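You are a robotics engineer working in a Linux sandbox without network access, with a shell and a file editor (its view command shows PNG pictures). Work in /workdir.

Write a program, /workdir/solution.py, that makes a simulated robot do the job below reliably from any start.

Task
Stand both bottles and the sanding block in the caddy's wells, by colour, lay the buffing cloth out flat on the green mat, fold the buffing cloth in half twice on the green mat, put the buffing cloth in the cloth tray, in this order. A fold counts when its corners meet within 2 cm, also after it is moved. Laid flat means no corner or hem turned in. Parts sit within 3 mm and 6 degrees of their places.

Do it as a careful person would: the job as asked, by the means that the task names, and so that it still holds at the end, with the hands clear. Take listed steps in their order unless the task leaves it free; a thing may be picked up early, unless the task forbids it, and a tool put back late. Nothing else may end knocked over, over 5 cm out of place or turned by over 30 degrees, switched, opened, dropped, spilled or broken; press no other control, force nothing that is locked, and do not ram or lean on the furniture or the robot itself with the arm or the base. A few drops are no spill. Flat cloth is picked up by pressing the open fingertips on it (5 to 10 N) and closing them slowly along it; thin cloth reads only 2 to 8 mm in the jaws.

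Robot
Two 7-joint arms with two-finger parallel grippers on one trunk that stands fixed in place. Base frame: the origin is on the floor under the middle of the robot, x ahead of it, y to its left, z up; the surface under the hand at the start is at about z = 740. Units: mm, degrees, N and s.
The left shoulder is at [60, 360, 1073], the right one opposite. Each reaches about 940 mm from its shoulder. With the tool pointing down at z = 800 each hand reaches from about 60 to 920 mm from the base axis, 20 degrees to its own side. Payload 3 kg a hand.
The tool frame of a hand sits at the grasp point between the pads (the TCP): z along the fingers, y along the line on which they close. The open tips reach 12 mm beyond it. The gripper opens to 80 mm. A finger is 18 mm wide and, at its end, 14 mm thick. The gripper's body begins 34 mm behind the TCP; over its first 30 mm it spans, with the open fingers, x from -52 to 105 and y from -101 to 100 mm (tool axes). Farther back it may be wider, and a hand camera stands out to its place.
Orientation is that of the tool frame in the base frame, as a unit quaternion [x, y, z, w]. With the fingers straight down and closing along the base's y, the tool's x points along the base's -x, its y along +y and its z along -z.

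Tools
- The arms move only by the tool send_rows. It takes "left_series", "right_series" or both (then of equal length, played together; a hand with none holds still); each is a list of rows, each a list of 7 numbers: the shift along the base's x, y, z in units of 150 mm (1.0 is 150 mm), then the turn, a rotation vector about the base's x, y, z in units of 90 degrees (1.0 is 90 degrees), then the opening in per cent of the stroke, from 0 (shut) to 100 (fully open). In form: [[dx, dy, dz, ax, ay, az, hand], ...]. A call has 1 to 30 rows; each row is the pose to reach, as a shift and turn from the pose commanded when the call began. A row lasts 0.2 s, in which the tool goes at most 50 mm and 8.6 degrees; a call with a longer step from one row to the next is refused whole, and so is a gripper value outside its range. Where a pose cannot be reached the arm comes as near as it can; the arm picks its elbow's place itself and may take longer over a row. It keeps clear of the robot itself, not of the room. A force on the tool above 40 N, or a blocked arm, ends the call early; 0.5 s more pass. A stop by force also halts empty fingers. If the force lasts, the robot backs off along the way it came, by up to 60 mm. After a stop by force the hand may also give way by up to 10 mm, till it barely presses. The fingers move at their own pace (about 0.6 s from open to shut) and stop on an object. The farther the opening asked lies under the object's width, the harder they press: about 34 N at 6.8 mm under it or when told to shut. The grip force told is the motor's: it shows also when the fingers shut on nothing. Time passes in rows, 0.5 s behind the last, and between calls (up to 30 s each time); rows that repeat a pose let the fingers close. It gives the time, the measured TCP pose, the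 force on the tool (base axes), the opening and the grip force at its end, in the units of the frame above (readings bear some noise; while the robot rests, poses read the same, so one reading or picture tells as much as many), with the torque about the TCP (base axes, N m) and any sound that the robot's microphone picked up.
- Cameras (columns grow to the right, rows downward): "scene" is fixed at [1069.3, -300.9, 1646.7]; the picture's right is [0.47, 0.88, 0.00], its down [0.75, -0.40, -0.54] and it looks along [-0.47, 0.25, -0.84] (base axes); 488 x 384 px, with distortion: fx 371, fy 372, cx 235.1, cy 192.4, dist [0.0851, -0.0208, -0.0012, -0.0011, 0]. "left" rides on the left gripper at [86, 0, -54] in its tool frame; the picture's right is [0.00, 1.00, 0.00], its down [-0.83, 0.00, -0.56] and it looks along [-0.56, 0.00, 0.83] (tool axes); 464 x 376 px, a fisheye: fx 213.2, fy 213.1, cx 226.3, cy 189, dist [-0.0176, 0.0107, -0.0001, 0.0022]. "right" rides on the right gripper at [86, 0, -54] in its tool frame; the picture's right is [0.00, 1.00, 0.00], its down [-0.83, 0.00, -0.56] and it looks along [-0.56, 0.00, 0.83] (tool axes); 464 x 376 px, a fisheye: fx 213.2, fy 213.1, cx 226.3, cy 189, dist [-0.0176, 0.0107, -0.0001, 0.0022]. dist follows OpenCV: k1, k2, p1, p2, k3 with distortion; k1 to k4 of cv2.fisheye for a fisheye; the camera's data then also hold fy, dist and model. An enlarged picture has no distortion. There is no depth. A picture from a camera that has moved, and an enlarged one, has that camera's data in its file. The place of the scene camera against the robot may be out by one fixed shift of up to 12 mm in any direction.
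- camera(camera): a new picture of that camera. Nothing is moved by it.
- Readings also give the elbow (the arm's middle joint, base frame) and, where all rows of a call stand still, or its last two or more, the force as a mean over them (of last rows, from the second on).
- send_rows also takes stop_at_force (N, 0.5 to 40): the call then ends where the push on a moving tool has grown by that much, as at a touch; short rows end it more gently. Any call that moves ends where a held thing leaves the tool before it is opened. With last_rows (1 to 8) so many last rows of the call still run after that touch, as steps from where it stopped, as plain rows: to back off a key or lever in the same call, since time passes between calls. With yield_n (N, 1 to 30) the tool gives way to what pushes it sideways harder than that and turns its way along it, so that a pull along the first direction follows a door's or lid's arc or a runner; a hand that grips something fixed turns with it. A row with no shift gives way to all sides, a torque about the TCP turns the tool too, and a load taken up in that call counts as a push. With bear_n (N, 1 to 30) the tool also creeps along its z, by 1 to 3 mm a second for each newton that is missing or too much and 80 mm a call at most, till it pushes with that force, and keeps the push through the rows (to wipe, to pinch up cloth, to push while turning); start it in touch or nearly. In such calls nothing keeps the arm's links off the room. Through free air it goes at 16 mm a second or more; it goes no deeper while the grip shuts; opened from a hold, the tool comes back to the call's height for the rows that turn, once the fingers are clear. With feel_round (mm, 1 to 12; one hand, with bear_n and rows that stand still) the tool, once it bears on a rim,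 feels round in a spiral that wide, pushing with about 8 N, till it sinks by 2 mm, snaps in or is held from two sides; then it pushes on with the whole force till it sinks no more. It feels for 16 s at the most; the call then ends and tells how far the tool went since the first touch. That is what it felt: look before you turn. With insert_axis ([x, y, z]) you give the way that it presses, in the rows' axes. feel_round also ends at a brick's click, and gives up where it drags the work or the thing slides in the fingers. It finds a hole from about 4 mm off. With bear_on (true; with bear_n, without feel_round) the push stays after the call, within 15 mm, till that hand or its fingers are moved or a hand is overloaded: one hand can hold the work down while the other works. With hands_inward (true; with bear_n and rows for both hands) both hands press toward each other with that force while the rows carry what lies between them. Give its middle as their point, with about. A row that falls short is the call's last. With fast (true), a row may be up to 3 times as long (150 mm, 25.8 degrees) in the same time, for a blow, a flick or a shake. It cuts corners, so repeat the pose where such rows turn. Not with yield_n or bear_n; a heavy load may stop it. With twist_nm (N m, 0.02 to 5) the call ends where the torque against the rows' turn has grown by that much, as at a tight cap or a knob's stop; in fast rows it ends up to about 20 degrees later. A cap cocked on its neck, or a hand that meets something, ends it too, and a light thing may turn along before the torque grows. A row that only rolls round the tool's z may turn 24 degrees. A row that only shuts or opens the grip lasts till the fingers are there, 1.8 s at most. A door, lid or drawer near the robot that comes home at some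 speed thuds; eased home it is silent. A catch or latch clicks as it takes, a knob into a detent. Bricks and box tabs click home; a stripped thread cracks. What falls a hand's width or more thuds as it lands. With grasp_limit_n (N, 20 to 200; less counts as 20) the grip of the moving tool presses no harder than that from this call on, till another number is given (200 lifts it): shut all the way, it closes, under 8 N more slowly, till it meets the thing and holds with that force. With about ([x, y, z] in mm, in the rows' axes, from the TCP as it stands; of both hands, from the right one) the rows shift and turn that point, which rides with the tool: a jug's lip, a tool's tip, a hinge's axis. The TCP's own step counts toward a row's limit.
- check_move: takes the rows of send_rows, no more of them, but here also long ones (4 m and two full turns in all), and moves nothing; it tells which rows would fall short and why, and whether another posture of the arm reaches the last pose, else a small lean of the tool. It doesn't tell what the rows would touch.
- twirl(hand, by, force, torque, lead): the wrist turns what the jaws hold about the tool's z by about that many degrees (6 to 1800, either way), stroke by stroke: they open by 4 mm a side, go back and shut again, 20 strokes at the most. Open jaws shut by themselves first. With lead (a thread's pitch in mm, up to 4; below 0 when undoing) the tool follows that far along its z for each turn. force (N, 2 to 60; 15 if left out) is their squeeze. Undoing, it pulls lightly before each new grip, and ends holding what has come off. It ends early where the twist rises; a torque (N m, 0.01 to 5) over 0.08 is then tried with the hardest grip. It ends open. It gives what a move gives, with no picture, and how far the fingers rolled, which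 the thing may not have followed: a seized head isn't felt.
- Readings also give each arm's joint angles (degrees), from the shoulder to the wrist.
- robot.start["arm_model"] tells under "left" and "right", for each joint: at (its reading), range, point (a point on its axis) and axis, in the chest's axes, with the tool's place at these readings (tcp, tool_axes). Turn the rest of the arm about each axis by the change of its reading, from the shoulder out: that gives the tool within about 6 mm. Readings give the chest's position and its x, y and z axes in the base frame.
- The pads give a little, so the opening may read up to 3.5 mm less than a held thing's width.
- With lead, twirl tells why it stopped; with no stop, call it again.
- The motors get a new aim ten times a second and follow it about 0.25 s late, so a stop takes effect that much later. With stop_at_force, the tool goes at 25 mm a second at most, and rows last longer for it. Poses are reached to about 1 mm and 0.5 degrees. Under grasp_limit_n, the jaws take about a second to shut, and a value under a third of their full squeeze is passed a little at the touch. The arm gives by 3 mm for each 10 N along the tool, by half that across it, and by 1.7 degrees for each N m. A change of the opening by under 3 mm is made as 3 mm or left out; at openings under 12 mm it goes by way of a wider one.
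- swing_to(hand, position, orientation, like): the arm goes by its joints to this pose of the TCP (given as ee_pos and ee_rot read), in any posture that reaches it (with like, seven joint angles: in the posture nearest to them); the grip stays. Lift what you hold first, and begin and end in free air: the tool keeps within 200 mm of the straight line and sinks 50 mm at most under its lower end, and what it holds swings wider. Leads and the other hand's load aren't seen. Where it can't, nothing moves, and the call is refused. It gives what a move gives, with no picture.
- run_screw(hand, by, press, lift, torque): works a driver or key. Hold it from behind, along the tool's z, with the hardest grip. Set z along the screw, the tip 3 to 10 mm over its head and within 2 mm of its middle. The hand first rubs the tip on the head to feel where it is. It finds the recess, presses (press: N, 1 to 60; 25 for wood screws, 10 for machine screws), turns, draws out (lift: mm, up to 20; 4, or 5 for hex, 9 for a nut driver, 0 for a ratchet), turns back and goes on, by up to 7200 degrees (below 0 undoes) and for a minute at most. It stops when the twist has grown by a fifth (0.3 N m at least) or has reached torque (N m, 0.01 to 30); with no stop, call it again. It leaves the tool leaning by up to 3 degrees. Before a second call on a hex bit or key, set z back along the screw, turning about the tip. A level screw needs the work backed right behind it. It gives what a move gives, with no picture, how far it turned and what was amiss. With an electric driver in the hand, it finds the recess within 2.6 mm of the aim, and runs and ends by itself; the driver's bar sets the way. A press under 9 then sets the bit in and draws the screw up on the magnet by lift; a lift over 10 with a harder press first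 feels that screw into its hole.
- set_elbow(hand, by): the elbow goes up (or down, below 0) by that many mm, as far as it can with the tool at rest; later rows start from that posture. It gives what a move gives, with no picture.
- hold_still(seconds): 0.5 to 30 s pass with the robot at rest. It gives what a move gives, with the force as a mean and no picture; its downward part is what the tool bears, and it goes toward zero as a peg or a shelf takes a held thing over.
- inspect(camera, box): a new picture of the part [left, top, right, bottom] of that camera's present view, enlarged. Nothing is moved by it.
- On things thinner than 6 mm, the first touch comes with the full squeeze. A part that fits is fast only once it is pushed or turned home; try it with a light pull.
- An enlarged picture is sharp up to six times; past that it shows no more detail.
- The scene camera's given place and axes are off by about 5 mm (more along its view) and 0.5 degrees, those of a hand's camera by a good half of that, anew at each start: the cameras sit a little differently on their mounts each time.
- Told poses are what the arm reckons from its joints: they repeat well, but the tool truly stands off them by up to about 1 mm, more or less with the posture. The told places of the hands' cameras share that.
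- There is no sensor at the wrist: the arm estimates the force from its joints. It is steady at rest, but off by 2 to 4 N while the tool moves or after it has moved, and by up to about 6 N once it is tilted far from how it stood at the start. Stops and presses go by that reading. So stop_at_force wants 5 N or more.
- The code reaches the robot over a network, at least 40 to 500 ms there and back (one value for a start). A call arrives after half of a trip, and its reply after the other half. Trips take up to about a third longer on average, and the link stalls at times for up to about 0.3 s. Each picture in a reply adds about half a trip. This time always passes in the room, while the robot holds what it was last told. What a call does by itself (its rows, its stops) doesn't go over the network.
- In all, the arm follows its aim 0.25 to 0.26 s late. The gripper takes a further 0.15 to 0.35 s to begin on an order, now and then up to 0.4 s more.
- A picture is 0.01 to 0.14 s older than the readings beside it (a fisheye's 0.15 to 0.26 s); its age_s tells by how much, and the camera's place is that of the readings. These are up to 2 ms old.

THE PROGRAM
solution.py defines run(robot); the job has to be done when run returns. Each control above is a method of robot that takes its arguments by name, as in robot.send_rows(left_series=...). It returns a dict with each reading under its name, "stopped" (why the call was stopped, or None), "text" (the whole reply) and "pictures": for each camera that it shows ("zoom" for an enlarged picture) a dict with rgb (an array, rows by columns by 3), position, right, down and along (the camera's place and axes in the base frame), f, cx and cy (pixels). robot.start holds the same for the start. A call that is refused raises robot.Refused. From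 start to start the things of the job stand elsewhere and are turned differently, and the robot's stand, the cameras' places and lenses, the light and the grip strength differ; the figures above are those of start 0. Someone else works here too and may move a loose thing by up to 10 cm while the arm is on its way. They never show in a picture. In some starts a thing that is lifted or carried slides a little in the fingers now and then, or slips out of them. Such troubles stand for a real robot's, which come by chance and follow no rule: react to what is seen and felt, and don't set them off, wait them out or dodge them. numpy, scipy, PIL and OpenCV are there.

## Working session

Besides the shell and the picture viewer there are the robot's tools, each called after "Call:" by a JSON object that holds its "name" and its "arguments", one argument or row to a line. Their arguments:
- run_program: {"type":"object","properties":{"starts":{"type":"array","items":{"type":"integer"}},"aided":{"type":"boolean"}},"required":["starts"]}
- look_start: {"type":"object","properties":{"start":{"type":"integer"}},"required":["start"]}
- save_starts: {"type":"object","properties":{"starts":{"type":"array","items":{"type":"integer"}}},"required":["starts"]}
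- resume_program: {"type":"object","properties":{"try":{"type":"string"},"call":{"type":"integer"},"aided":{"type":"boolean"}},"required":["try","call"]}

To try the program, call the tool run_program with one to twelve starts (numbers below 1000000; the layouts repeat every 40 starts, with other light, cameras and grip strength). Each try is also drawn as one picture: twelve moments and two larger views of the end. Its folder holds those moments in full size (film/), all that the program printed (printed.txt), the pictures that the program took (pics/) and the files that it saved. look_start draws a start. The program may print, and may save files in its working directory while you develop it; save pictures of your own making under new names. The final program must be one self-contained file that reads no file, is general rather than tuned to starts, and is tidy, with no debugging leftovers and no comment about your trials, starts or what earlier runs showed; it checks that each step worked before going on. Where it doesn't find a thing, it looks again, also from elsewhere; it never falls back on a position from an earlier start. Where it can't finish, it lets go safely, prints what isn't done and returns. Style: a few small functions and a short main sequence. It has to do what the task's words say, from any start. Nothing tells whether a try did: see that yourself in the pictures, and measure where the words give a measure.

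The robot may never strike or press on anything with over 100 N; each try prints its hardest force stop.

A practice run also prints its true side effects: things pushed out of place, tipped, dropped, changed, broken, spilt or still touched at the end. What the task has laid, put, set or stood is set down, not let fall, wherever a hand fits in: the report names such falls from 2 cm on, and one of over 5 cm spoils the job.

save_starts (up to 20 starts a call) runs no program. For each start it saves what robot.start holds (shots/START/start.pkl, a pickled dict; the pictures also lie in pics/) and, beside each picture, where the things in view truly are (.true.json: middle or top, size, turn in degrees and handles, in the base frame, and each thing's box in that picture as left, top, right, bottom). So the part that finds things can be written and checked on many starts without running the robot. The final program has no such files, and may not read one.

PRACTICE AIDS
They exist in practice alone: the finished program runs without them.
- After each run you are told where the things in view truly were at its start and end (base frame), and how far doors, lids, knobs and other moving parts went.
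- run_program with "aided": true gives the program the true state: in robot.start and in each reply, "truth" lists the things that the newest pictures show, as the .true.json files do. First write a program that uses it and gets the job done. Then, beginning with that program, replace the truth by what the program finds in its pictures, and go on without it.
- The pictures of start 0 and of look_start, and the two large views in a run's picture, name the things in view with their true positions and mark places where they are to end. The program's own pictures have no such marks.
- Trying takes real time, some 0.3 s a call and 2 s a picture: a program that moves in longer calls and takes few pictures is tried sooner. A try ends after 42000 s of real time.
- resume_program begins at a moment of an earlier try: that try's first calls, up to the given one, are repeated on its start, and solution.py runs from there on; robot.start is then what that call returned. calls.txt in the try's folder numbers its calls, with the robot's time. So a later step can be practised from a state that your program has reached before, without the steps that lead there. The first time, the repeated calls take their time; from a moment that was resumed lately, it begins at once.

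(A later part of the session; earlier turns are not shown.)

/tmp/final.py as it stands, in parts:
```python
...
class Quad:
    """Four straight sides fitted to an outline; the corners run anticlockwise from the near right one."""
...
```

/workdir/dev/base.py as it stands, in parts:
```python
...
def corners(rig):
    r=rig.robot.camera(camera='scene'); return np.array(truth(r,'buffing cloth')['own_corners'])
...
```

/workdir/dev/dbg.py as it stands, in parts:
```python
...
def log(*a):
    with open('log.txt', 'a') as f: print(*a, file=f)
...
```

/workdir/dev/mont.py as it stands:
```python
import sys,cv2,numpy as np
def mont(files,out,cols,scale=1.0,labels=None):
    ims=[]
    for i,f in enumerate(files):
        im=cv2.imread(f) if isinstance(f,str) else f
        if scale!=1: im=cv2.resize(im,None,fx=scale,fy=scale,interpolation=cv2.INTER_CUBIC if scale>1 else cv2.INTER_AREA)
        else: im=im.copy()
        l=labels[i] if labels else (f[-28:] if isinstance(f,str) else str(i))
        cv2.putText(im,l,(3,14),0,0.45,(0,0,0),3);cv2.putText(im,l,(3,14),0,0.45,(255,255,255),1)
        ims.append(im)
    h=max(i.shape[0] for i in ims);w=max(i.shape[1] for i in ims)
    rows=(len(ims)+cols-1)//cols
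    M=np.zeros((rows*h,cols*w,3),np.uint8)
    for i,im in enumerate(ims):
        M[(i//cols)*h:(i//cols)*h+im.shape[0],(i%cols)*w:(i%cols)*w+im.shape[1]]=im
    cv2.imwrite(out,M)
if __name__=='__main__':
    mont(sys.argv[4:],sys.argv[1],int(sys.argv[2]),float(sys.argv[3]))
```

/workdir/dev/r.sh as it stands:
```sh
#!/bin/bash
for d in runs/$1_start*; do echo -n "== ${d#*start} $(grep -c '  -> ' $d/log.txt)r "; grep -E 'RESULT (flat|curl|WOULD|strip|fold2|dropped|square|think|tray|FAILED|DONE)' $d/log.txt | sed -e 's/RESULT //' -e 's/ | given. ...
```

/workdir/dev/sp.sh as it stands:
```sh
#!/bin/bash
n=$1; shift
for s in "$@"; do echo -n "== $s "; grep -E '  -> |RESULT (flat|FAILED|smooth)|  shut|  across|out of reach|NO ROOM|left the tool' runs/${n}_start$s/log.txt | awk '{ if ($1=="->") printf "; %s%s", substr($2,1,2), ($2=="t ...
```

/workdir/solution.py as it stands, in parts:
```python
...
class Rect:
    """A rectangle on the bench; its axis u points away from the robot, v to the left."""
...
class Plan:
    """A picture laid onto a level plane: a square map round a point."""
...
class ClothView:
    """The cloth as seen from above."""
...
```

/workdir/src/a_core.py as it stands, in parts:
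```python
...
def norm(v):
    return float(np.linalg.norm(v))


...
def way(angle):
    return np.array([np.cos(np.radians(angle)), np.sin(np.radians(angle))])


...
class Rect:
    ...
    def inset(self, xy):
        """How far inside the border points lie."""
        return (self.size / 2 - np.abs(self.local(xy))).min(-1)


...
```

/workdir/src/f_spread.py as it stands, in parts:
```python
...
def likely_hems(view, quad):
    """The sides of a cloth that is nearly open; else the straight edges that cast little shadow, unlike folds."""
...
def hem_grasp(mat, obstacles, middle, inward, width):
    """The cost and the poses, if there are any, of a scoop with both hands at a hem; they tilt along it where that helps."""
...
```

```bash
cd /workdir; dev/r.sh 179 | sed -e 's/[0-3]:-*[0-9]*~-*[0-9]*;//g'; dev/sp.sh 179 42 43 45 47 49 50 51 52 57 80 81; cat dev/vs.py
```

```text
== 42 3r F0.97;B 1,-5,0 eb10;A 9,-2,2;B -2,1,0;A 10,1,2;f 2.4 2.4 30;SQ -2,-1,1 -6,-6,2 -16,-6,11 =17/20~23 n85;SQ -2,-1,2 -5,-7,2 -13,-2,8 =13/15~18 n90;SQ -1,-1,2 -3,-6,2 -6,-3,8 =7/11~14 n91;T 0,-1,2 -8,-9,0 -16,-6,6 =17/18~20 n90 eb7;T 1,-2,1 -3,-8,1 -7,-4,7 =9/11~15 n90;WOULD is;DONE (9, 11);
== 43 12r F0.99;B -14,-21,-2 et14;A 23,14,7 n72 et32;B 3,-12,-4 n82 et11;A 26,33,9 n76;B 5,-9,-4 et10;A 19,22,8 n65;A 16,14,10 n81;f 3.0 2.7 30;SQ 2,-7,-1 -15,12,8 -38,-18,27 =43/51~39 n83 et24 es27 eh8;SQ 1,-6,-1 -1,27,-1 -16,11,25 =33/35~35 n84 es8 eh11;SQ 4,-10,0 13,23,1 -0,3,25 =34/34~30 n82 et9 es8 eh17;SQ 5,-10,0 14,22,2 2,-6,24 =34/38~29 n81 et11 es7 eh17;SQ 5,-10,0 13,21,3 1,-8,25 =32/39~28 n81 et14 eh16;WOULD is;WOULD do;T 12,-5,-2 4,13,5 -7,-19,24 =34/39~33 n79 et10 es8 eh8 eb11;WOULD is;WOULD do;DONE (34, 39);
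== 45 10r F0.97;B 2,-6,14;A 10,2,3;B 1,1,13;f 2.9 3.4 30;SQ -1,-4,13 -8,-13,20 -14,-13,20 =19/27~26 n85 es8;SQ 0,-4,12 -6,-12,17 -12,-6,18 =13/22~21 n88 es7;SQ -0,-3,9 -2,-9,15 -6,-3,21 =9/22~19 n87;WOULD is;T -10,2,12 -11,-6,19 -18,-0,20 =18/27~26 n86 es8 eh7;T -8,3,9 -2,-5,18 -4,-1,21 =9/21~18 n88 eh10;WOULD is;WOULD do;DONE (9, 21);
== 47 13r F0.96;B 6,-14,2;A 23,-5,-7 et13 eb8;B 1,0,1;A 25,2,-9 n84 et15 eb9;f 1.9 11.2 30;SQ 3,-5,3 -57,-7,19 -154,-83,29 =175/177~43 n66 et145 es38 eh8;SQ 21,-15,0 -35,-12,13 -140,-71,22 =170/172~36 n70 et145 es57 eh25;SQ 26,-17,0 -31,-12,12 -137,-70,23 =171/173~33 n70 et148 es57 eh28;WOULD is;WOULD do;T 15,-10,0 9,-14,16 -137,-87,29 =171/173~27 n84 et161 es15 eh14;T 14,-9,0 1,-7,15 -137,-87,29 =170/172~22 n87 et159 es17 eh12;WOULD is;WOULD do;DONE (170, 172);
== 49 13r F0.97;B -11,-21,-7 n77 et14 eb8;A -12,28,-8 eb22;B -15,-10,-2 n82 et10;A -19,20,-2 n80 eb25;B -12,-5,-2 n82 et13;A -8,-2,5 n71 eb24;FAILED the second fold was not made;
== 50 9r F0.98;B -2,-16,-1;A 8,-4,10;B -1,-0,2;A 10,-1,11;f 2.6 2.9 30;SQ -2,-4,1 -1,-3,3 -16,-8,26 =18/32~30 n81 es14;SQ -2,-4,1 0,-3,3 -10,2,17 =11/20~18 n89 es10;SQ -1,-4,1 2,-3,2 -5,1,16 =9/17~17 n90 es13 eh8;T 2,-5,1 4,-5,2 -10,-6,17 =13/20~20 n87 es11;T 2,-5,1 4,-5,2 -5,-1,17 =10/18~17 n87 es12 eh8;WOULD is;WOULD do;DONE (10, 18);
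== 51 4r F0.98;B 3,-16,0;A 10,-3,0;B -1,-0,2;A 14,3,-2;f 2.7 3.5 30;SQ 0,-5,2 1,-15,11 -6,-17,9 =18/20~21 n91;SQ 1,-3,1 5,-6,10 -2,-3,9 =8/13~14;T 4,-3,1 3,-9,12 -16,1,10 =21/22~23 n91 et8 es9;T 5,-3,0 10,-8,10 1,2,8 =13/16~16;DONE (13, 16);
== 52 7r F0.99;B -26,32,-3 n76;A -6,2,1 n81 eb37;B -16,17,-4;A -4,12,-2 n83 eb42;B -24,28,-4 n81;A -3,10,-2 n82 eb17;B -4,6,4;f 2.3 3.4 30;SQ -11,7,3 -73,-20,7 -127,-102,17 =163/164~34 n84 et130 es59;SQ 7,15,8 -52,-2,7 -110,-92,16 =158/158~22 n73 et135 es56;SQ 10,15,8 -47,1,7 -108,-89,16 =157/157~20 n63 et136 es53;WOULD is;WOULD do;T -3,13,7 8,-2,0 -123,-101,15 =165/165~25 et164 es11 eh7 eb19;T -6,14,6 -4,4,4 -123,-101,15 =164/165~23 n77 et158 eb20;T -7,13,5 -8,4,5 -124,-101,15 =163/163~23 n67 et155 es9 eb20;T -6,12,6 -10,3,5 -123,-101,15 =162/162~23 n63 et152 es12 eb19;T -6,12,6 -10,3,6 -123,-101,15 =162/162~17 n68 et153 es9 eb10;WOULD is;WOULD do;DONE (162, 162);
== 57 3r F0.99;B -0,-9,6 n78 et28;A 6,6,0;B -6,25,10 n76;A 6,8,0;B 3,10,5;A 7,8,0;A 7,8,0;f 2.6 2.5 30;SQ 2,11,9 -5,-2,12 -12,-11,9 =26/26~25 n93;SQ 4,13,4 -1,6,9 -3,2,10 =13/14~15;SQ 3,14,3 1,8,9 -1,7,9 =14/15~11;T -2,11,6 -4,4,11 -11,2,9 =13/15~14;DONE (13, 15);
== 80 3r F0.96;B 12,-5,-2 eb8;A 12,14,-8 eb7;B 9,-3,1 eb7;A 12,7,-8 eb8;A 12,8,-8 eb8;A 12,8,-8 eb8;f 3.2 11.6 30;SQ 9,-4,1 -1,3,6 -8,-6,8 =17/18~18 n91 eb8;SQ 9,-5,1 1,3,4 2,-3,3 =11/12~13 eb9;SQ 9,-4,1 2,2,5 6,-4,3 =9/10~14 es7 eb9;T 6,-3,2 1,4,5 -3,-5,5 =9/10~13 es9 eh8;T 7,-2,1 4,3,5 2,-4,4 =8/8~12 es8;DONE (8, 8);
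== 81 6r F0.97;B 0,-2,1;A 4,-0,2;A 7,-0,2;A 6,0,2;f 2.7 3.1 20;SQ 2,-3,1 9,-15,11 1,-18,21 =18/28~25 n86;SQ 0,-2,1 16,-16,4 6,-11,7 =22/23~20;SQ 0,-1,2 15,-14,3 -1,-3,9 =20/20~20;WOULD do;T 2,-3,1 15,-16,4 -9,-9,9 =25/26~26;WOULD do;DONE (25, 26);
== 84 0r 
== 42 ; ti.(11.2); sl241w128(10.5 2.4); SQ87w194[974/97][986/97][980/97]<flat>L(8.8)(11.5)
== 43 ; ti.; ti.; ti. X; ti.; ti.; ti.L; sl328w232; sl272w228L; SQ134w209; tu9w208; sl128w207; SQ56w192[986/96][981/96][013/99]<flat>(8.5 10.6)
== 45 L; ti.; ti.; ti.; ti. X; ti.; ti. X; ti.; ti.; sl221w161; SQ32w195[983/95][975/94][992/97]<flat>
== 47 L; ti. X; ti.; ti.; SQ129w201(4.0 0.6); tu343w204L(3.7 0.0) X; ti.L; ti. X; ti.L; ti. X; ti.; ti.; sl239w192; SQ115w202[966/94][953/92][978/96]<flat>RR(11.2)
== 49 ; ti.; sl231w83; SQ168w200(0.0 0.0); tu322w202(0.0 2.3); ti.; ti.; ti.; ti. X; ti.; ti.L X; ti.L; sl269w162(10.1 2.3); SQ133w187(9.2 2.3)[897/88][942/94][982/97][972/96]<flat>RRRRRRRRRRRRR(2.4 10.8)(0.0)(0.0)(0.0)<FAILED>
== 50 ; ti.; ti.; ti.; sl294w138(10.4 2.2)L; ti.; ti.; sl316w202[903/9]; SQ128w193[967/95][969/96][959/94][959/94]; tu13w200[969/96][970/97][989/98]<flat>(9.6 2.4)(10.7)
== 51 L; ti.; ti.; sl218w82(8.6 3.1); SQ56w196[961/94][988/96][000/98]<flat>NN(10.1)
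== 52 LLL; ti.L; ti.; SQ180w210; sl223w215[957/94]; SQ21w196[954/94][942/93]; tu82w204[967/95][957/95][986/98][985/98]; SQ43w197[974/96][965/95][013/99]<flat>(11.2)
== 57 ; ti.; sl222w142(2.3 10.5); SQ55w205[988/98][988/98][000/99]<flat>RRL(11.3)
== 80 ; ti.; sl195w157; SQ47w197[977/98][979/96][986/96]<flat>(12.2)(11.1)
== 81 L; ti.; ti.; sl279w85; ti.; sl295w108; SQ39w205[971/95][974/95][996/97][996/97]<flat>(10.7)
import sys,pickle,glob,os;sys.path.insert(0,'dev')
from mont import mont
for _f in 'a_core b_see'.split(): exec(open(f'src/{_f}.py').read())
ims=[];L=[];N=int(os.environ.get('N',300));K=int(os.environ.get('CAM',1))
for f in sys.argv[1:]:
    if f.endswith('png'):
        im=cv2.imread(f); ims.append(cv2.resize(im,None,fx=N/im.shape[1],fy=N/im.shape[1])); L.append(f[14:-4]); continue
    d=pickle.load(open(f,'rb')); cam=d['cams'][K]; im=cam['rgb'][:,:,::-1]; s=N/im.shape[1]
    im=cv2.resize(im,None,fx=s,fy=s,interpolation=cv2.INTER_AREA); g=im[:,:,1].astype(float); m=(im[:,:,2]>1.25*g)
    if m.sum()>100: im[m]=np.clip((g/np.median(g[m])-1)*220+160,0,255)[m][:,None]
    for i,c in zip(d['ids'],((0,0,255),(0,255,255),(255,128,0),(255,0,255))): cv2.circle(im,tuple((project(cam,d['C'][i])[0]*s).astype(int).tolist()),3,c,1)
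    ims.append(np.ascontiguousarray(im[::-1,::-1])); L.append(f[14:-4])
mont(ims,'dev/m1.png',int(os.environ.get('COLS',5)),1,L)
```

```bash
cd /workdir; cat dev/mont.py; cat > dev/vtop.py <<'EOF'
import sys,pickle,glob,os,re;sys.path.insert(0,'dev');sys.path.insert(0,'.')
from mont import mont
import solution as S, numpy as np, cv2
S.log=lambda *a:None
def load(f):
    cam,t,c,m=pickle.load(open(f,'rb')); mat=S.Rect(*m); return S.ClothView(S.Plan(cam,c,275,S.MAT+2),mat),mat,t
def tile(f,N=250):
    v,mat,t=load(f); p=v.plan; im=p.rgb[:,:,::-1].copy(); px=lambda k:tuple(((np.array(k[:2])-p.origin)/p.grain).astype(int).tolist())
    g=im[:,:,1].astype(float); im[v.mask]=np.clip((g/np.median(g[v.mask])-1)*200+160,0,255)[v.mask][:,None]
    for k in (t['own_corners'] if t else []): cv2.circle(im,px(k),6,(255,0,255) if k[2]>746 else (255,128,0),2)
    im=np.ascontiguousarray(im[40:-40,40:-40].transpose(1,0,2)[::-1,::-1]); return cv2.resize(im,(N,N),interpolation=cv2.INTER_AREA)
def tops(d): return sorted(glob.glob(f'runs/{d}/d*_top.pkl'),key=lambda f:int(re.search(r'/d(\d+)_',f)[1]))
if __name__=='__main__':
    F=[f for a in sys.argv[1:] for f in (tops(a.split(':')[0])[slice(*map(int,a.split(':')[1:])) if ':' in a else slice(None)] if not a.endswith('pkl') else [a])]
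    mont([tile(f,int(os.environ.get('N',250))) for f in F],'dev/m1.png',int(os.environ.get('COLS',6)),1,[f[14:-8] for f in F])
EOF
rm -f dev/m1.png; python3 dev/vtop.py 179_start43:1:7 179_start45:1:9 179_start49:5:11 179_start50:1:5
```

```text
import sys,cv2,numpy as np
def mont(files,out,cols,scale=1.0,labels=None):
    ims=[]
    for i,f in enumerate(files):
        im=cv2.imread(f) if isinstance(f,str) else f
        if scale!=1: im=cv2.resize(im,None,fx=scale,fy=scale,interpolation=cv2.INTER_CUBIC if scale>1 else cv2.INTER_AREA)
        else: im=im.copy()
        l=labels[i] if labels else (f[-28:] if isinstance(f,str) else str(i))
        cv2.putText(im,l,(3,14),0,0.45,(0,0,0),3);cv2.putText(im,l,(3,14),0,0.45,(255,255,255),1)
        ims.append(im)
    h=max(i.shape[0] for i in ims);w=max(i.shape[1] for i in ims)
    rows=(len(ims)+cols-1)//cols
    M=np.zeros((rows*h,cols*w,3),np.uint8)
    for i,im in enumerate(ims):
        M[(i//cols)*h:(i//cols)*h+im.shape[0],(i%cols)*w:(i%cols)*w+im.shape[1]]=im
    cv2.imwrite(out,M)
if __name__=='__main__':
    mont(sys.argv[4:],sys.argv[1],int(sys.argv[2]),float(sys.argv[3]))
```

View /workdir/dev/m1.png

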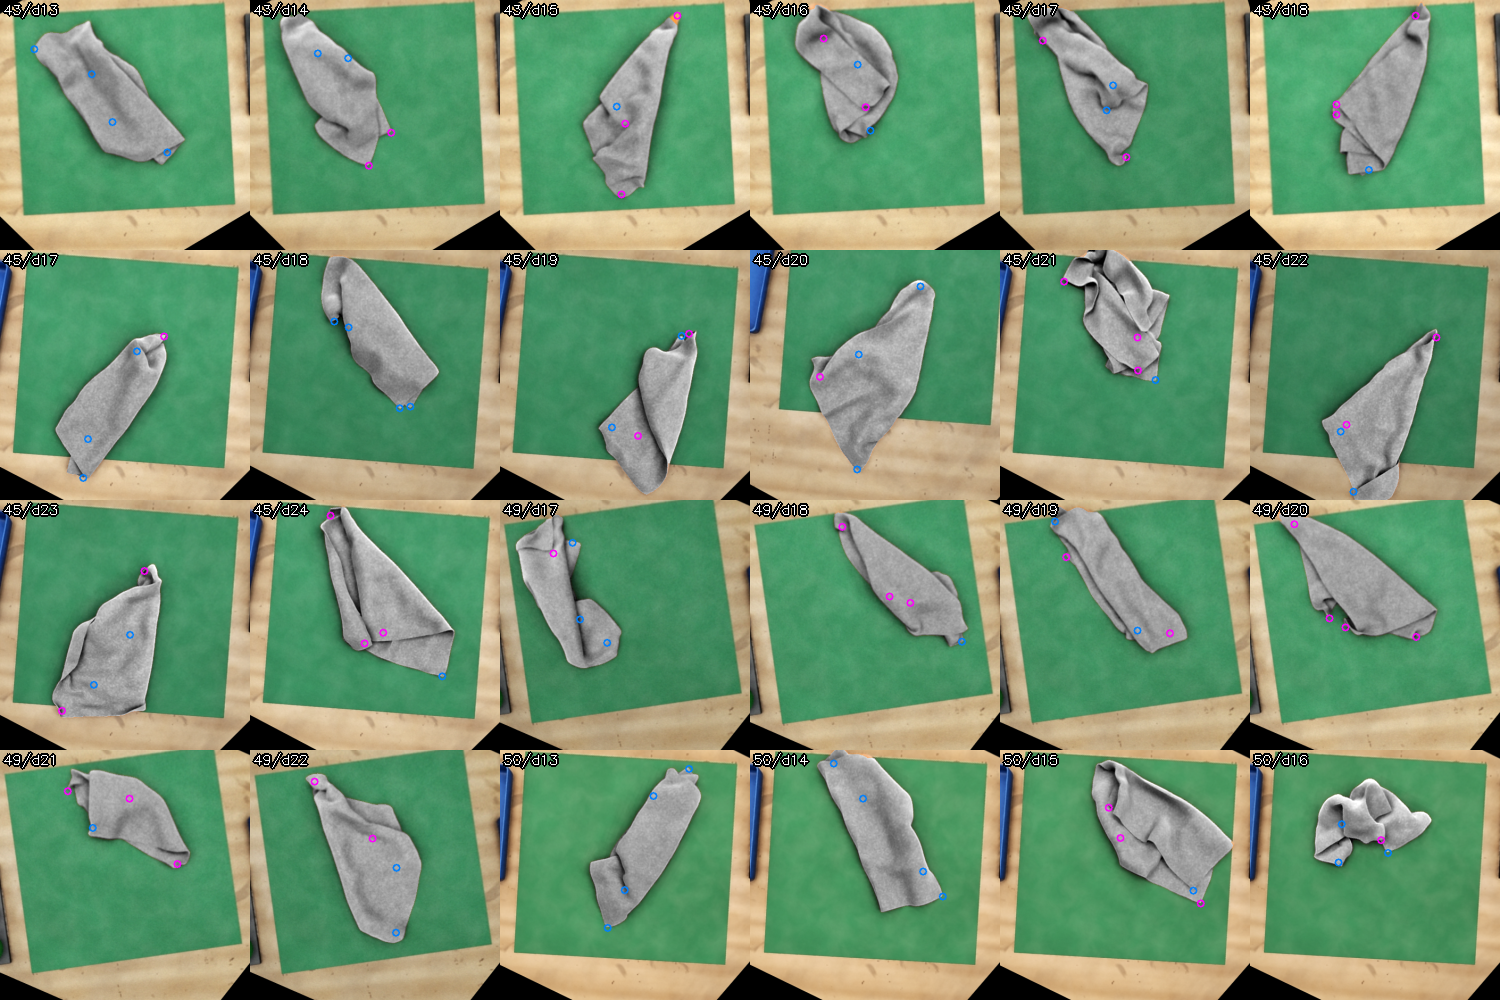

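```bash
cd /workdir; cat > dev/x1.py <<'EOF'
import sys;sys.path.insert(0,'dev')
from vtop import *
from multiprocessing import Pool
def steps(d):
    L=open(d+'/log.txt').read().split('\n'); out=[]; cur=None
    for l in L:
        m=re.match(r'(d\d+_top) ',l)
        if m: cur=[d+'/'+m[1]+'.pkl',None,'']; out.append(cur)
        elif cur and cur[1] is None and l.startswith('  -> '): cur[1]=l.split()[1][:2]; cur[2]=l
        elif cur and cur[1] is None and 'RESULT flat' in l: cur[1]='flat'
        elif cur and cur[1]!='flat' and ('left the tool' in l or re.search(r'shut \[(0\.[0-7]|.*, 0\.[0-7])',l)): cur[2]+=' LOST'
    return out
def one(a):
    prev,cur,nxt=a
    try: v,mat,t=load(cur[0])
    except Exception as e: return None
    if not t: return None
    C=np.array(t['own_corners']); R=[]
    for c in v.corners:
        d=np.linalg.norm(C[:,:2]-c.tip,axis=1); R.append(dict(d=np.sort(d)[:2],len=c.lengths,light=c.light,doubt=c.doubt,angle=c.angle,sharp=c.sharpness,tip=c.tip,inset=mat.inset(c.tip),far=S.norm(c.tip-v.centre)))
    H=[]
    for h in S.likely_hems(v,S.Quad(v.outline)):
        g,sp=S.hem_grasp(mat,S.NOTHING,h.middle,h.inward,h.width); H.append(dict(d=np.linalg.norm(C[:,:2]-h.tip,axis=1).min(),cost=h.cost,g=g,ok=sp is not None,w=h.width,angle=h.angle,mid=h.middle,whole=h.whole))
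    return dict(f=cur[0],prev=prev,act=cur[1],line=cur[2],next=nxt,R=R,H=H,C=C,area=v.area/S.CLOTH**2,dout=[np.linalg.norm(v.outline-c[:2],axis=1).min() for c in C])
if __name__=='__main__':
    A=[]
    for n in sys.argv[2:]:
        for d in sorted(glob.glob(f'runs/{n}_*')):
            s=steps(d); A+=[(s[i-1][1:] if i else (None,''),s[i],s[i+1][1] if i+1<len(s) else None) for i in range(len(s))]
    D=[r for r in Pool(2).map(one,A) if r]; pickle.dump(D,open(sys.argv[1],'wb')); print(len(D))
EOF
time python3 dev/x1.py /tmp/X.pkl 156 163 170 172 176 179; python3 - <<'EOF'
import pickle,collections,numpy as np
D=pickle.load(open('/tmp/X.pkl','rb'))
T=collections.Counter((d['act'],'LOST' if 'LOST' in d['line'] else d['next']) for d in D)
for a in ('ti','sl','SQ','tu'): print(a,{k[1]:v for k,v in T.items() if k[0]==a})
c=collections.Counter()
for d in D:
    if d['prev'][0]=='ti' and 'LOST' not in d['prev'][1]:
        ex=[r for r in d['R'] if r['d'][0]<10]; H=[h for h in d['H'] if h['d']<10]
        if not ex: k='no corner exposed'+(' (within 30)' if any(r['d'][0]<30 and r['far']>120 for r in d['R']) else '')
        elif H: k='hem ok' if any(h['ok'] and h['cost']+h['g']<345 for h in H) else 'hem costly' if any(h['ok'] for h in H) else 'hem no grasp'
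        else: m=max(max(r['len']) for r in ex); k='len>=100 but dark/doubt' if m>=100 else 'len>=70' if m>=70 else 'short'
        c[k,d['act']=='ti']+=1
for k in sorted(c): print(k,c[k])
EOF
```

```text
734
ti {'sl': 77, 'ti': 157, 'LOST': 40, None: 1, 'SQ': 6}
sl {'SQ': 75, 'sl': 22, 'LOST': 10, 'ti': 20, None: 1}
SQ {'flat': 48, 'tu': 25, 'LOST': 8, None: 5, 'sl': 6, 'ti': 5}
tu {'flat': 13, None: 1, 'SQ': 9, 'ti': 2, 'sl': 1, 'LOST': 2}
('hem costly', False) 4
('hem costly', True) 4
('hem no grasp', True) 9
('hem ok', False) 70
('hem ok', True) 3
('len>=100 but dark/doubt', False) 6
('len>=100 but dark/doubt', True) 69
('len>=70', False) 1
('len>=70', True) 34
('no corner exposed', True) 2
('no corner exposed (within 30)', False) 1
('no corner exposed (within 30)', True) 11
('short', False) 2
('short', True) 25
real	1m11.445s
user	2m15.100s
sys	0m5.848s
```

```bash
cd /workdir; cat > /tmp/a.py <<'EOF'
import sys;sys.path.insert(0,'dev')
from vtop import *
import collections
D=pickle.load(open('/tmp/X.pkl','rb'))
c=collections.defaultdict(list)
for d in D:
    if d['prev'][0]=='ti' and 'LOST' not in d['prev'][1]:
        try: turn=float(d['prev'][1].split()[-1])
        except: continue
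        m=pickle.load(open(d['f'],'rb'))[3]; lead=S.way(m[1]+turn)
        u=d['C'][:,:2]@lead; k=u.argmin(); tail=d['C'][k]; head=d['C'][u.argmax()]
        diag=(u.argmax()-k)%2==0 and np.ptp(u)>330
        r=min(d['R'],key=lambda r:S.norm(r['tip']-tail[:2]))
        if d['act']!='ti': key='taken->'+str(d['next'] in('SQ','flat'))
        elif S.norm(r['tip']-tail[:2])>10: key='tail hidden'
        else:
            m=max(r['len']); key='len>=100' if m>=100 else 'len>=70' if m>=70 else 'short'
        c[bool(diag),key].append((d,r))
for k in sorted(c): print(k,len(c[k]))
L=[x for k in c if k[1]=='len>=100' for x in c[k]][::-1][:28]
mont([tile(d['f'],215) for d,r in L],'dev/m1.png',7,1,[f"{r['len'][0]},{r['len'][1]} {100*r['light'][0]:.0f},{100*r['light'][1]:.0f} d{r['doubt']:.0f} "+' '.join(f"g{h['g']:.0f}" for h in d['H'] if h['d']<10) for d,r in L])
EOF
rm -f dev/m1.png; python3 /tmp/a.py
```

```text
(False, 'len>=100') 24
(False, 'len>=70') 11
(False, 'short') 14
(False, 'tail hidden') 31
(False, 'taken->False') 13
(False, 'taken->True') 14
(True, 'len>=100') 29
(True, 'len>=70') 21
(True, 'short') 17
(True, 'tail hidden') 10
(True, 'taken->False') 27
(True, 'taken->True') 30
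```

View /workdir/dev/m1.png

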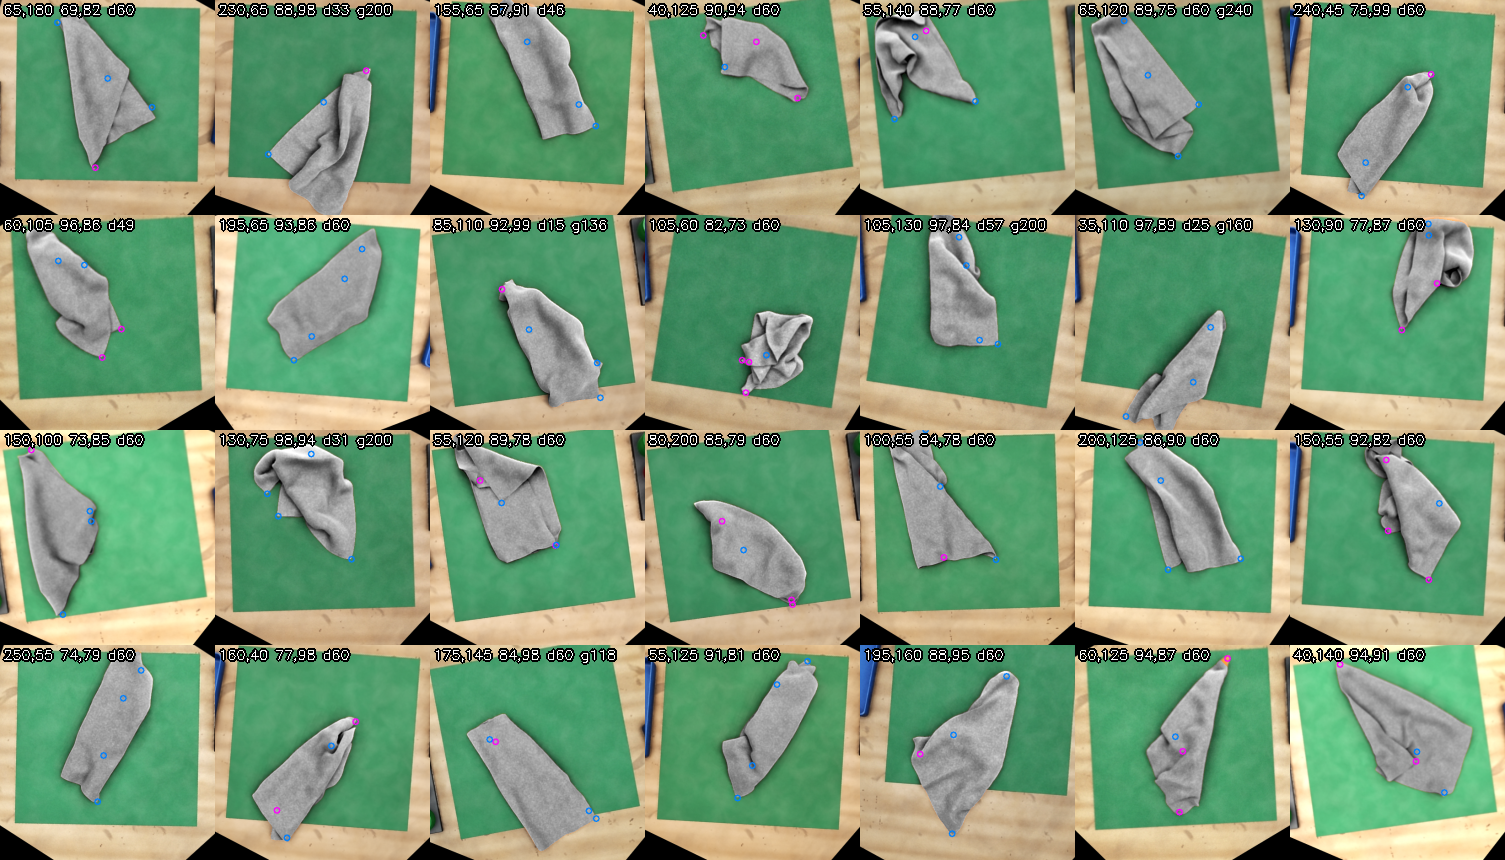

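```bash
cd /workdir; cat > /tmp/a.py <<'EOF'
import sys;sys.path.insert(0,'dev')
from vtop import *
D=pickle.load(open('/tmp/X.pkl','rb')); P=[]
for d,e in zip(D,D[1:]):
    if d['act']=='sl' and d['prev'][0]=='ti' and d['next'] in('ti','sl') and 'LOST' not in d['line'] and d['f'][:17]==e['f'][:17]: P.append((d,e))
print(len(P)); ims=[];L=[]
for d,e in P[::-1][:16]:
    m=re.search(r'(\d+)w(\d+) \[\s*(\S+)\s+(\S+)\] (\d+)',d['line']); w=float(m[2]); mid=np.array([float(m[3]),float(m[4])]); a=float(m[5]); c=pickle.load(open(d['f'],'rb'))[2]
    im=tile(d['f'],190)
    for s in (1,-1):
        p=mid+s*w/2*S.way(a)-c; cv2.drawMarker(im,(int(95-p[1]*190/470),int(95-p[0]*190/470)),(0,0,255),0,8)
    ims+=[im,tile(e['f'],190)]; L+=[d['f'][5:8]+d['f'][14:-8],e['act']+' '+' '.join(f"{h['cost']:.0f}+{h['g']:.0f}" for h in e['H'][:2])]
mont(ims,'dev/m1.png',8,1,L)
EOF
rm -f dev/m1.png; python3 /tmp/a.py
```

```text
34
```

View /workdir/dev/m1.png

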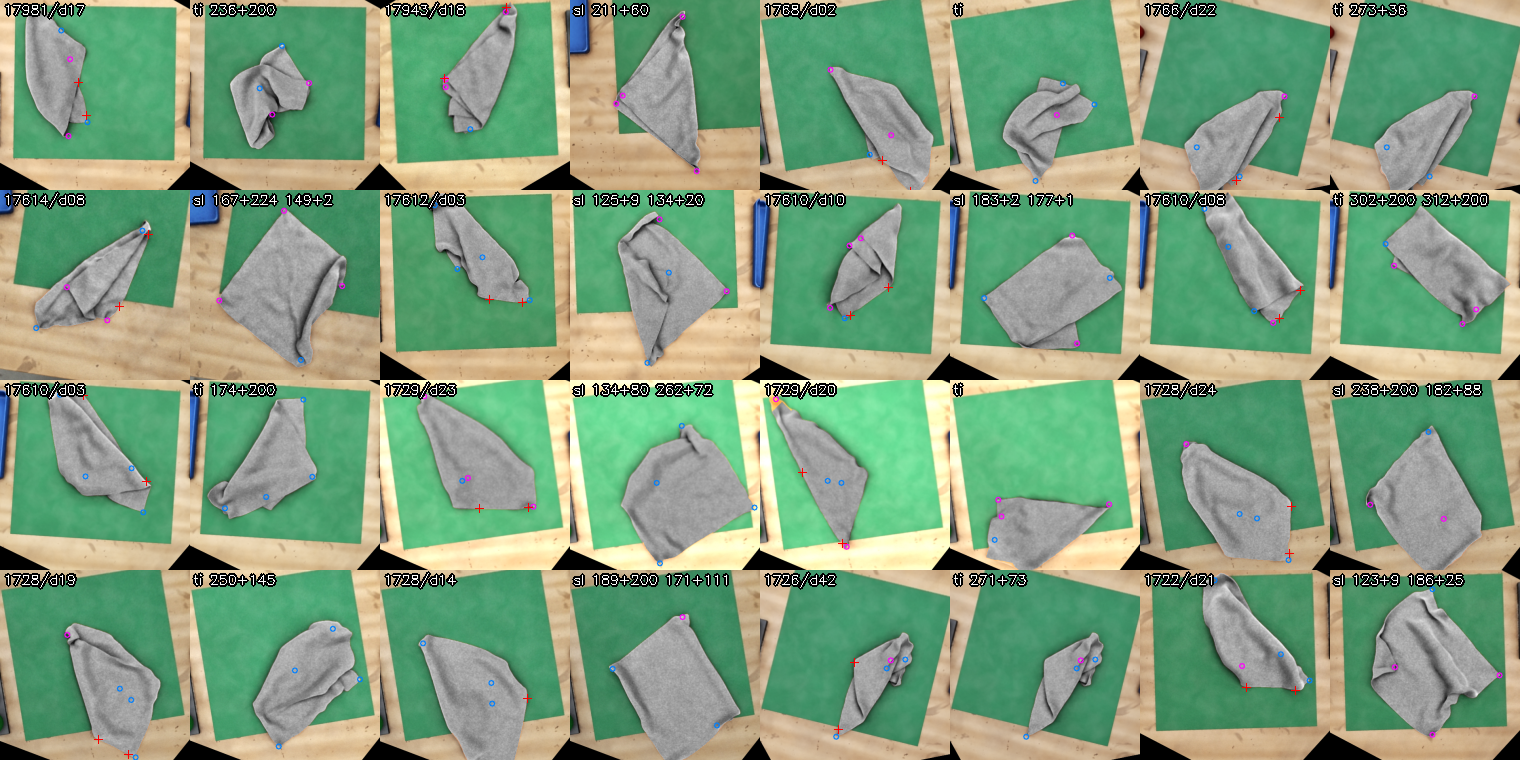

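```bash
cd /workdir; cat > dev/x2.py <<'EOF'
import sys;sys.path.insert(0,'dev')
from vtop import *
import collections,itertools
D=pickle.load(open(sys.argv[1],'rb')); T=collections.defaultdict(list)
for run,G in itertools.groupby(D,key=lambda d:d['f'].split('/')[1]):
    G=list(G); nt=np.zeros(4,int); ns=np.zeros(4,int)
    for d,e in zip(G,G[1:]+[None]):
        if d['act']=='flat':
            L=open(f'runs/{run}/log.txt').read().split('RESULT flat')[0]; C=np.array(eval(re.findall(r'_topc? .*?(\[\[.*\]\])',L)[-1]))
            for k in range(4): T[min(nt[k],2),min(ns[k],2)].append(C[k,2]-743)
            break
        if e is None: break
        if d['act']=='ti':
            try: turn=float(d['line'].replace(' LOST','').split()[-1])
            except: continue
            lead=S.way(pickle.load(open(d['f'],'rb'))[3][1]+turn); head=max(e['R'],key=lambda r:r['tip']@lead)['tip']
            if 'LOST' not in d['line']: nt+=np.linalg.norm(e['C'][:,:2]-head,axis=1)<45
        elif d['act']=='sl':
            m=re.search(r'(\d+)w(\d+) \[\s*(\S+)\s+(\S+)\] (\d+)',d['line']); w=float(m[2]); mid=np.array([float(m[3]),float(m[4])]); a=float(m[5])
            for s in (1,-1): ns+=np.linalg.norm(d['C'][:,:2]-(mid+s*w/2*S.way(a)),axis=1)<26
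for k in sorted(T): z=np.array(T[k]); print('tips',k[0],'scoops',k[1],'n',len(z),'>=4:',round(np.mean(z>=4),2),'>=9:',round(np.mean(z>=9),2))
EOF
python3 dev/x2.py /tmp/X.pkl
```

```text
tips 0 scoops 0 n 114 >=4: 0.31 >=9: 0.17
tips 0 scoops 1 n 44 >=4: 0.34 >=9: 0.2
tips 0 scoops 2 n 6 >=4: 0.33 >=9: 0.17
tips 1 scoops 0 n 35 >=4: 0.31 >=9: 0.2
tips 1 scoops 1 n 13 >=4: 0.31 >=9: 0.23
tips 1 scoops 2 n 2 >=4: 0.5 >=9: 0.0
tips 2 scoops 0 n 15 >=4: 0.67 >=9: 0.4
tips 2 scoops 1 n 11 >=4: 0.45 >=9: 0.09
tips 2 scoops 2 n 4 >=4: 1.0 >=9: 0.5
```

```bash
cd /workdir; cat > /tmp/a.py <<'EOF'
import sys;sys.path.insert(0,'dev')
from vtop import *
import collections,itertools
D=pickle.load(open('/tmp/X.pkl','rb')); T=collections.defaultdict(list); U=collections.Counter()
for run,G in itertools.groupby(D,key=lambda d:d['f'].split('/')[1]):
    G=list(G); L=open(f'runs/{run}/log.txt').read(); nw=0
    for i,(d,e) in enumerate(zip(G,G[1:])):
        if d['act'] in('SQ','tu') and 'LOST' not in d['line']:
            nw+=1
            if e['area']<0.93: continue
            lead=S.way(float(d['line'].split()[-3])); C=e['C']; held=np.argsort(-C[:,:2]@lead)[:2]
            seg=L.split(e['f'].split('/')[-1][:-4]+' ')[1]; seg=re.split(r'  -> |RESULT flat',seg)[0]; Cs=re.findall(r'(\[\[.*\]\]) [01]\.',seg); C2=np.array(eval(Cs[-1]))
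            for k in range(4):
                T['held' if k in held else 'trail',d['act'],min(nw,2)].append((C[k,2]-743,C2[k,2]-743)); U[C[k,2]>=747,C2[k,2]>=747]+=1
                T['rounds',min((i+1)//3,4),0].append((C[k,2]-743,C2[k,2]-743))
for k in sorted(T,key=str): z=np.array(T[k]); print(k,'n',len(z),'>=4:',np.mean(z>=4,0).round(2),'>=9:',np.mean(z>=9,0).round(2))
print(U)
EOF
python3 /tmp/a.py
```

```text
('held', 'SQ', 1) n 112 >=4: [0.28 0.24] >=9: [0.18 0.1 ]
('held', 'SQ', 2) n 28 >=4: [0.43 0.36] >=9: [0.29 0.29]
('held', 'tu', 1) n 2 >=4: [0. 0.] >=9: [0. 0.]
('held', 'tu', 2) n 40 >=4: [0.7  0.62] >=9: [0.62 0.38]
('rounds', 1, 0) n 192 >=4: [0.29 0.27] >=9: [0.2  0.14]
('rounds', 2, 0) n 84 >=4: [0.43 0.43] >=9: [0.36 0.25]
('rounds', 3, 0) n 12 >=4: [0.58 0.58] >=9: [0.58 0.42]
('rounds', 4, 0) n 76 >=4: [0.54 0.43] >=9: [0.33 0.25]
('trail', 'SQ', 1) n 112 >=4: [0.32 0.31] >=9: [0.21 0.19]
('trail', 'SQ', 2) n 28 >=4: [0.46 0.43] >=9: [0.36 0.32]
('trail', 'tu', 1) n 2 >=4: [0.5 0.5] >=9: [0.5 0. ]
('trail', 'tu', 2) n 40 >=4: [0.48 0.45] >=9: [0.3 0.2]
Counter({(np.False_, np.False_): 221, (np.True_, np.True_): 125, (np.True_, np.False_): 15, (np.False_, np.True_): 3})
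```

```bash
cd /workdir; cat > /tmp/a.py <<'EOF'
import sys;sys.path.insert(0,'dev')
from vtop import *
ims=[];L=[]
for r in sys.argv[1:]:
    F=sorted(glob.glob(f'runs/{r}/d*.pkl'),key=lambda f:int(re.search(r'/d(\d+)_',f)[1])); i=[k for k,f in enumerate(F) if f.endswith('_s.pkl')][0]
    for f in F[i-1:i+3]: ims.append(tile(f,370)[30:-30]); L.append(f[14:-4])
mont(ims,'dev/m1.png',4,1,L)
EOF
rm -f dev/m1.png; python3 /tmp/a.py 179_start52 179_start49 179_start43 179_start47; for s in 52 49 43; do awk '/RESULT flat/{p=1} /RESULT shape/{exit} p' runs/179_start$s/log.txt | grep -E 'corners|shut|STOP|reach' | cut -c1-110 | grep -v 'force on the tool changed'; done
```

```text
  shut [2.9, 2.5] call 540
  corners [566. 152.] [ 478. -128.] [-6. 22.]
  corners [571. 154.] [ 460. -184.] [ -7. -33.]
  call 353 right hand out of reach, approached as far as the arm can: row 8 (row 8: the arm is stretched; shor
  call 355 right hand out of reach, approached as far as the arm can: row 2 (row 2: the arm is stretched; shor
  call 356 right hand out of reach, approached as far as the arm can: row 1 (row 1: the arm is stretched; shor
  call 359 right hand out of reach, approached as far as the arm can: row 8 (row 8: the arm is stretched; shor
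  call 361 right hand out of reach, approached as far as the arm can: row 2 (row 2: the arm is stretched; shor
  call 362 right hand out of reach, approached as far as the arm can: row 1 (row 1: the arm is stretched; shor
  call 365 right hand out of reach, approached as far as the arm can: row 8 (row 8: the arm is stretched; shor
  call 367 right hand out of reach, approached as far as the arm can: row 1 (row 1: the arm is stretched; shor
  call 368 right hand out of reach, approached as far as the arm can: row 1 (row 1: the arm is stretched; shor
  call 371 right hand out of reach, approached as far as the arm can: row 8 (row 8: the arm is stretched; shor
  call 373 right hand out of reach, approached as far as the arm can: row 1 (row 1: the arm is stretched; shor
  call 374 right hand out of reach, approached as far as the arm can: row 1 (row 1: the arm is stretched; shor
  call 375 right hand out of reach, approached as far as the arm can: row 1 (row 1: the arm is stretched; shor
  shut [2.4, 10.8] call 409
  corners [509. 248.] [539. -39.] [ 9. 19.]
  corners [512. 249.] [538. -39.] [ 2. -6.]
  shut [8.5, 10.6] call 404
  corners [483. 139.] [ 493. -149.] [ 6. -1.]
  corners [487. 139.] [ 494. -148.] [2. 6.]
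```

View /workdir/dev/m1.png

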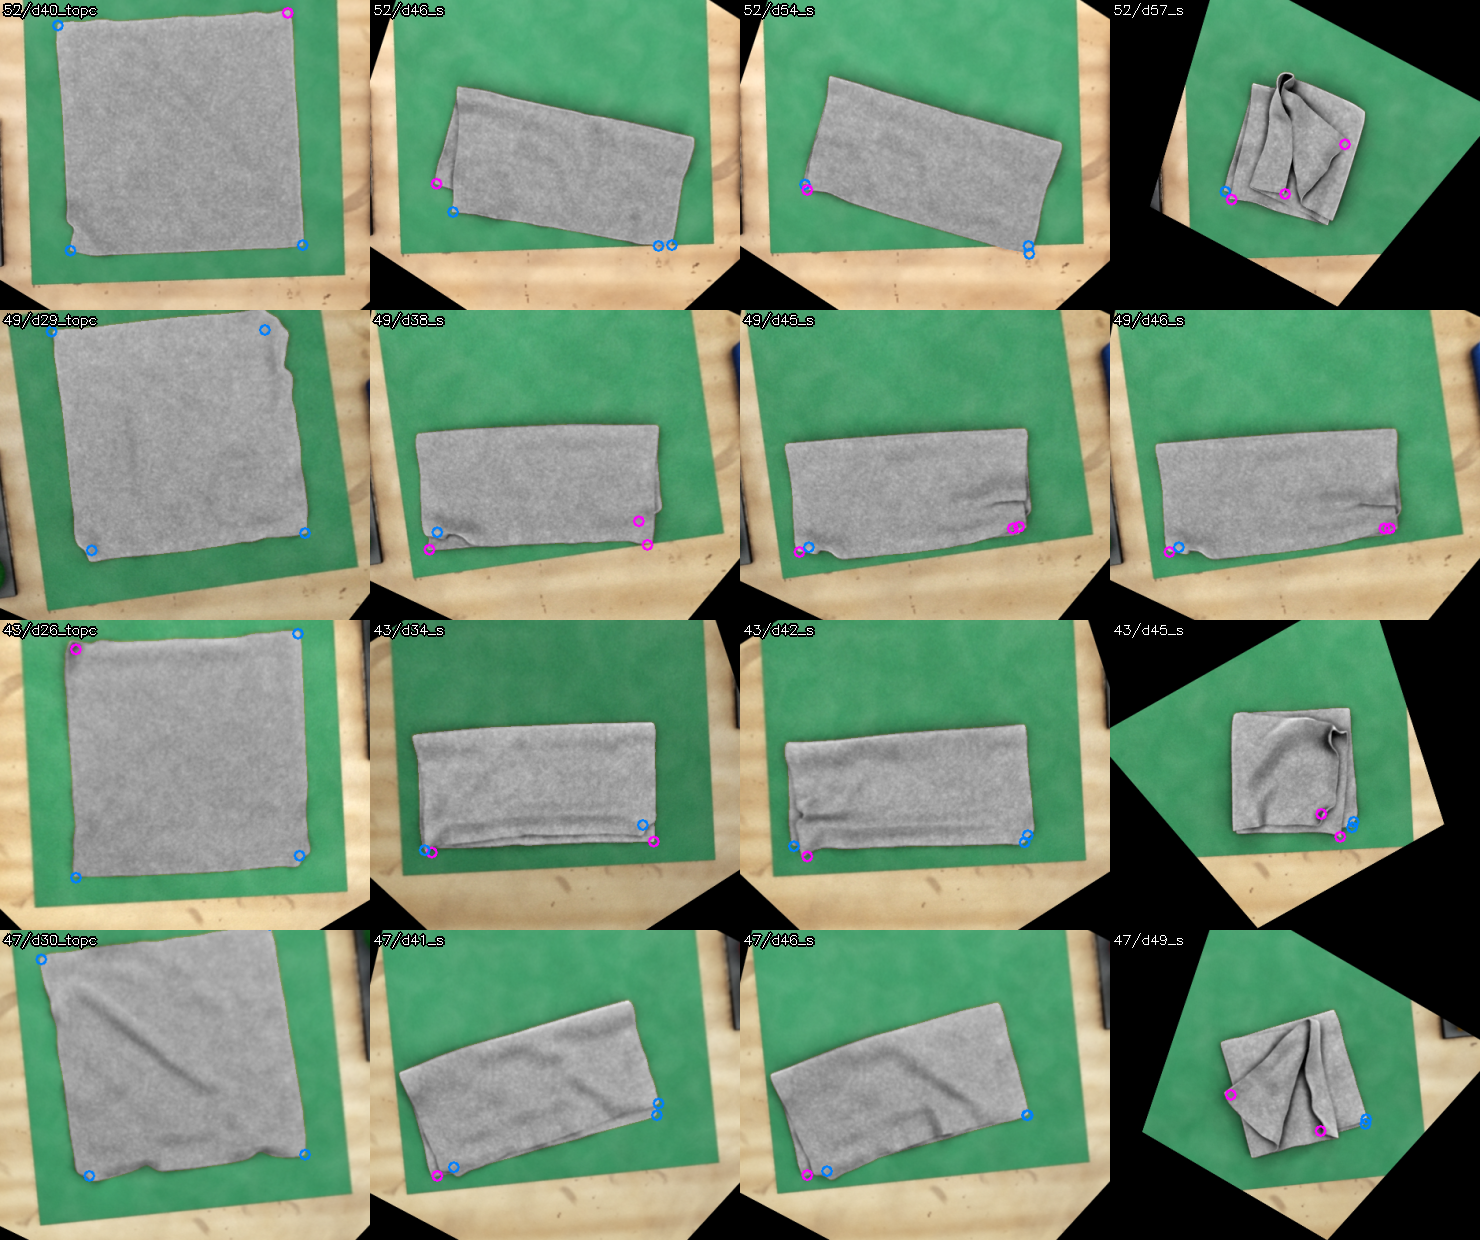

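```bash
cd /workdir; cat > dev/x3.py <<'EOF'
import sys;sys.path.insert(0,'dev')
from vtop import *
from multiprocessing import Pool
def one(d):
    out=[]; act=''
    for l in open(d+'/log.txt'):
        m=re.match(r'(d\d+_topc?) ',l)
        if l.startswith('  -> '): act=l.split()[1][:2]
        elif l.startswith('  smooth'): act='sm'
        elif l.startswith('  nudge'): act='nu'
        elif 'RESULT flat' in l and out: out[-1]['flat']=True
        elif m:
            try: v,mat,t=load(d+'/'+m[1]+'.pkl')
            except Exception: continue
            if v.area<0.88*S.CLOTH**2: continue
            q=S.Quad(v.outline); C=np.array(t['own_corners']); K=[q.corners[np.linalg.norm(q.corners-c[:2],axis=1).argmin()] for c in C]
            out.append(dict(f=d+'/'+m[1]+'.pkl',act=act,z=C[:,2]-743,off=np.linalg.norm(C[:,:2]-K,axis=1),dout=np.array([np.linalg.norm(v.outline-c[:2],axis=1).min() for c in C]),blunt=np.array([np.linalg.norm(v.outline-k,axis=1).min() for k in K]),ragged=q.ragged,area=v.area/S.CLOTH**2,flat=False,C=C))
    return out
if __name__=='__main__':
    R=Pool(2).map(one,[d for n in sys.argv[2:] for d in sorted(glob.glob(f'runs/{n}_*'))]); pickle.dump(R,open(sys.argv[1],'wb'))
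EOF
python3 dev/x3.py /tmp/Y.pkl 163 170 172 176 179; cat > dev/x4.py <<'EOF'
import pickle,collections,numpy as np,sys
R=pickle.load(open(sys.argv[1],'rb'))
def st(d,k): return ('UNDER' if d['z'][k]<1.5 else 'OVER') if d['dout'][k]>4.5 and d['off'][k]>11 else 'up' if d['z'][k]>=4 else 'ok'
T=collections.Counter(); B=collections.defaultdict(list); F=collections.Counter()
for r in R:
    for a,b in zip([None]+r,r):
        for k in range(4):
            T[b['act'],st(a,k) if a and b['act'] in('sm','nu') else '',st(b,k)]+=1; B[st(b,k)].append(b['blunt'][k])
            if b['flat']: F[st(b,k)]+=1
for a in ('SQ','tu','sm','nu'): print(a,{k[1]+'>'+k[2]:v for k,v in sorted(T.items()) if k[0]==a})
for k in B: print(k,len(B[k]),np.percentile(B[k],[5,25,50,75,95]).round(1))
print(F)
EOF
python3 dev/x4.py /tmp/Y.pkl
```

```text
SQ {'>OVER': 18, '>UNDER': 23, '>ok': 170, '>up': 77}
tu {'>OVER': 15, '>UNDER': 3, '>ok': 29, '>up': 37}
sm {'>OVER': 2, '>UNDER': 2, '>ok': 3, '>up': 1, 'OVER>OVER': 28, 'OVER>UNDER': 2, 'OVER>ok': 2, 'OVER>up': 24, 'UNDER>OVER': 1, 'UNDER>UNDER': 53, 'UNDER>ok': 8, 'ok>UNDER': 10, 'ok>ok': 753, 'ok>up': 6, 'up>OVER': 8, 'up>ok': 19, 'up>up': 238}
nu {'>ok': 4, 'OVER>OVER': 6, 'OVER>UNDER': 1, 'OVER>up': 1, 'UNDER>UNDER': 19, 'UNDER>ok': 5, 'ok>OVER': 1, 'ok>UNDER': 2, 'ok>ok': 276, 'ok>up': 3, 'up>ok': 4, 'up>up': 58}
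up 474 [ 0.5  2.1  4.1  5.9 11.4]
ok 1317 [ 1.2  2.8  3.9  6.1 10.4]
OVER 92 [ 2.3  5.8  8.1 15.2 28.2]
UNDER 121 [ 4.6 10.8 12.8 17.8 31.1]
Counter({'ok': 579, 'up': 120, 'UNDER': 18, 'OVER': 15})
```

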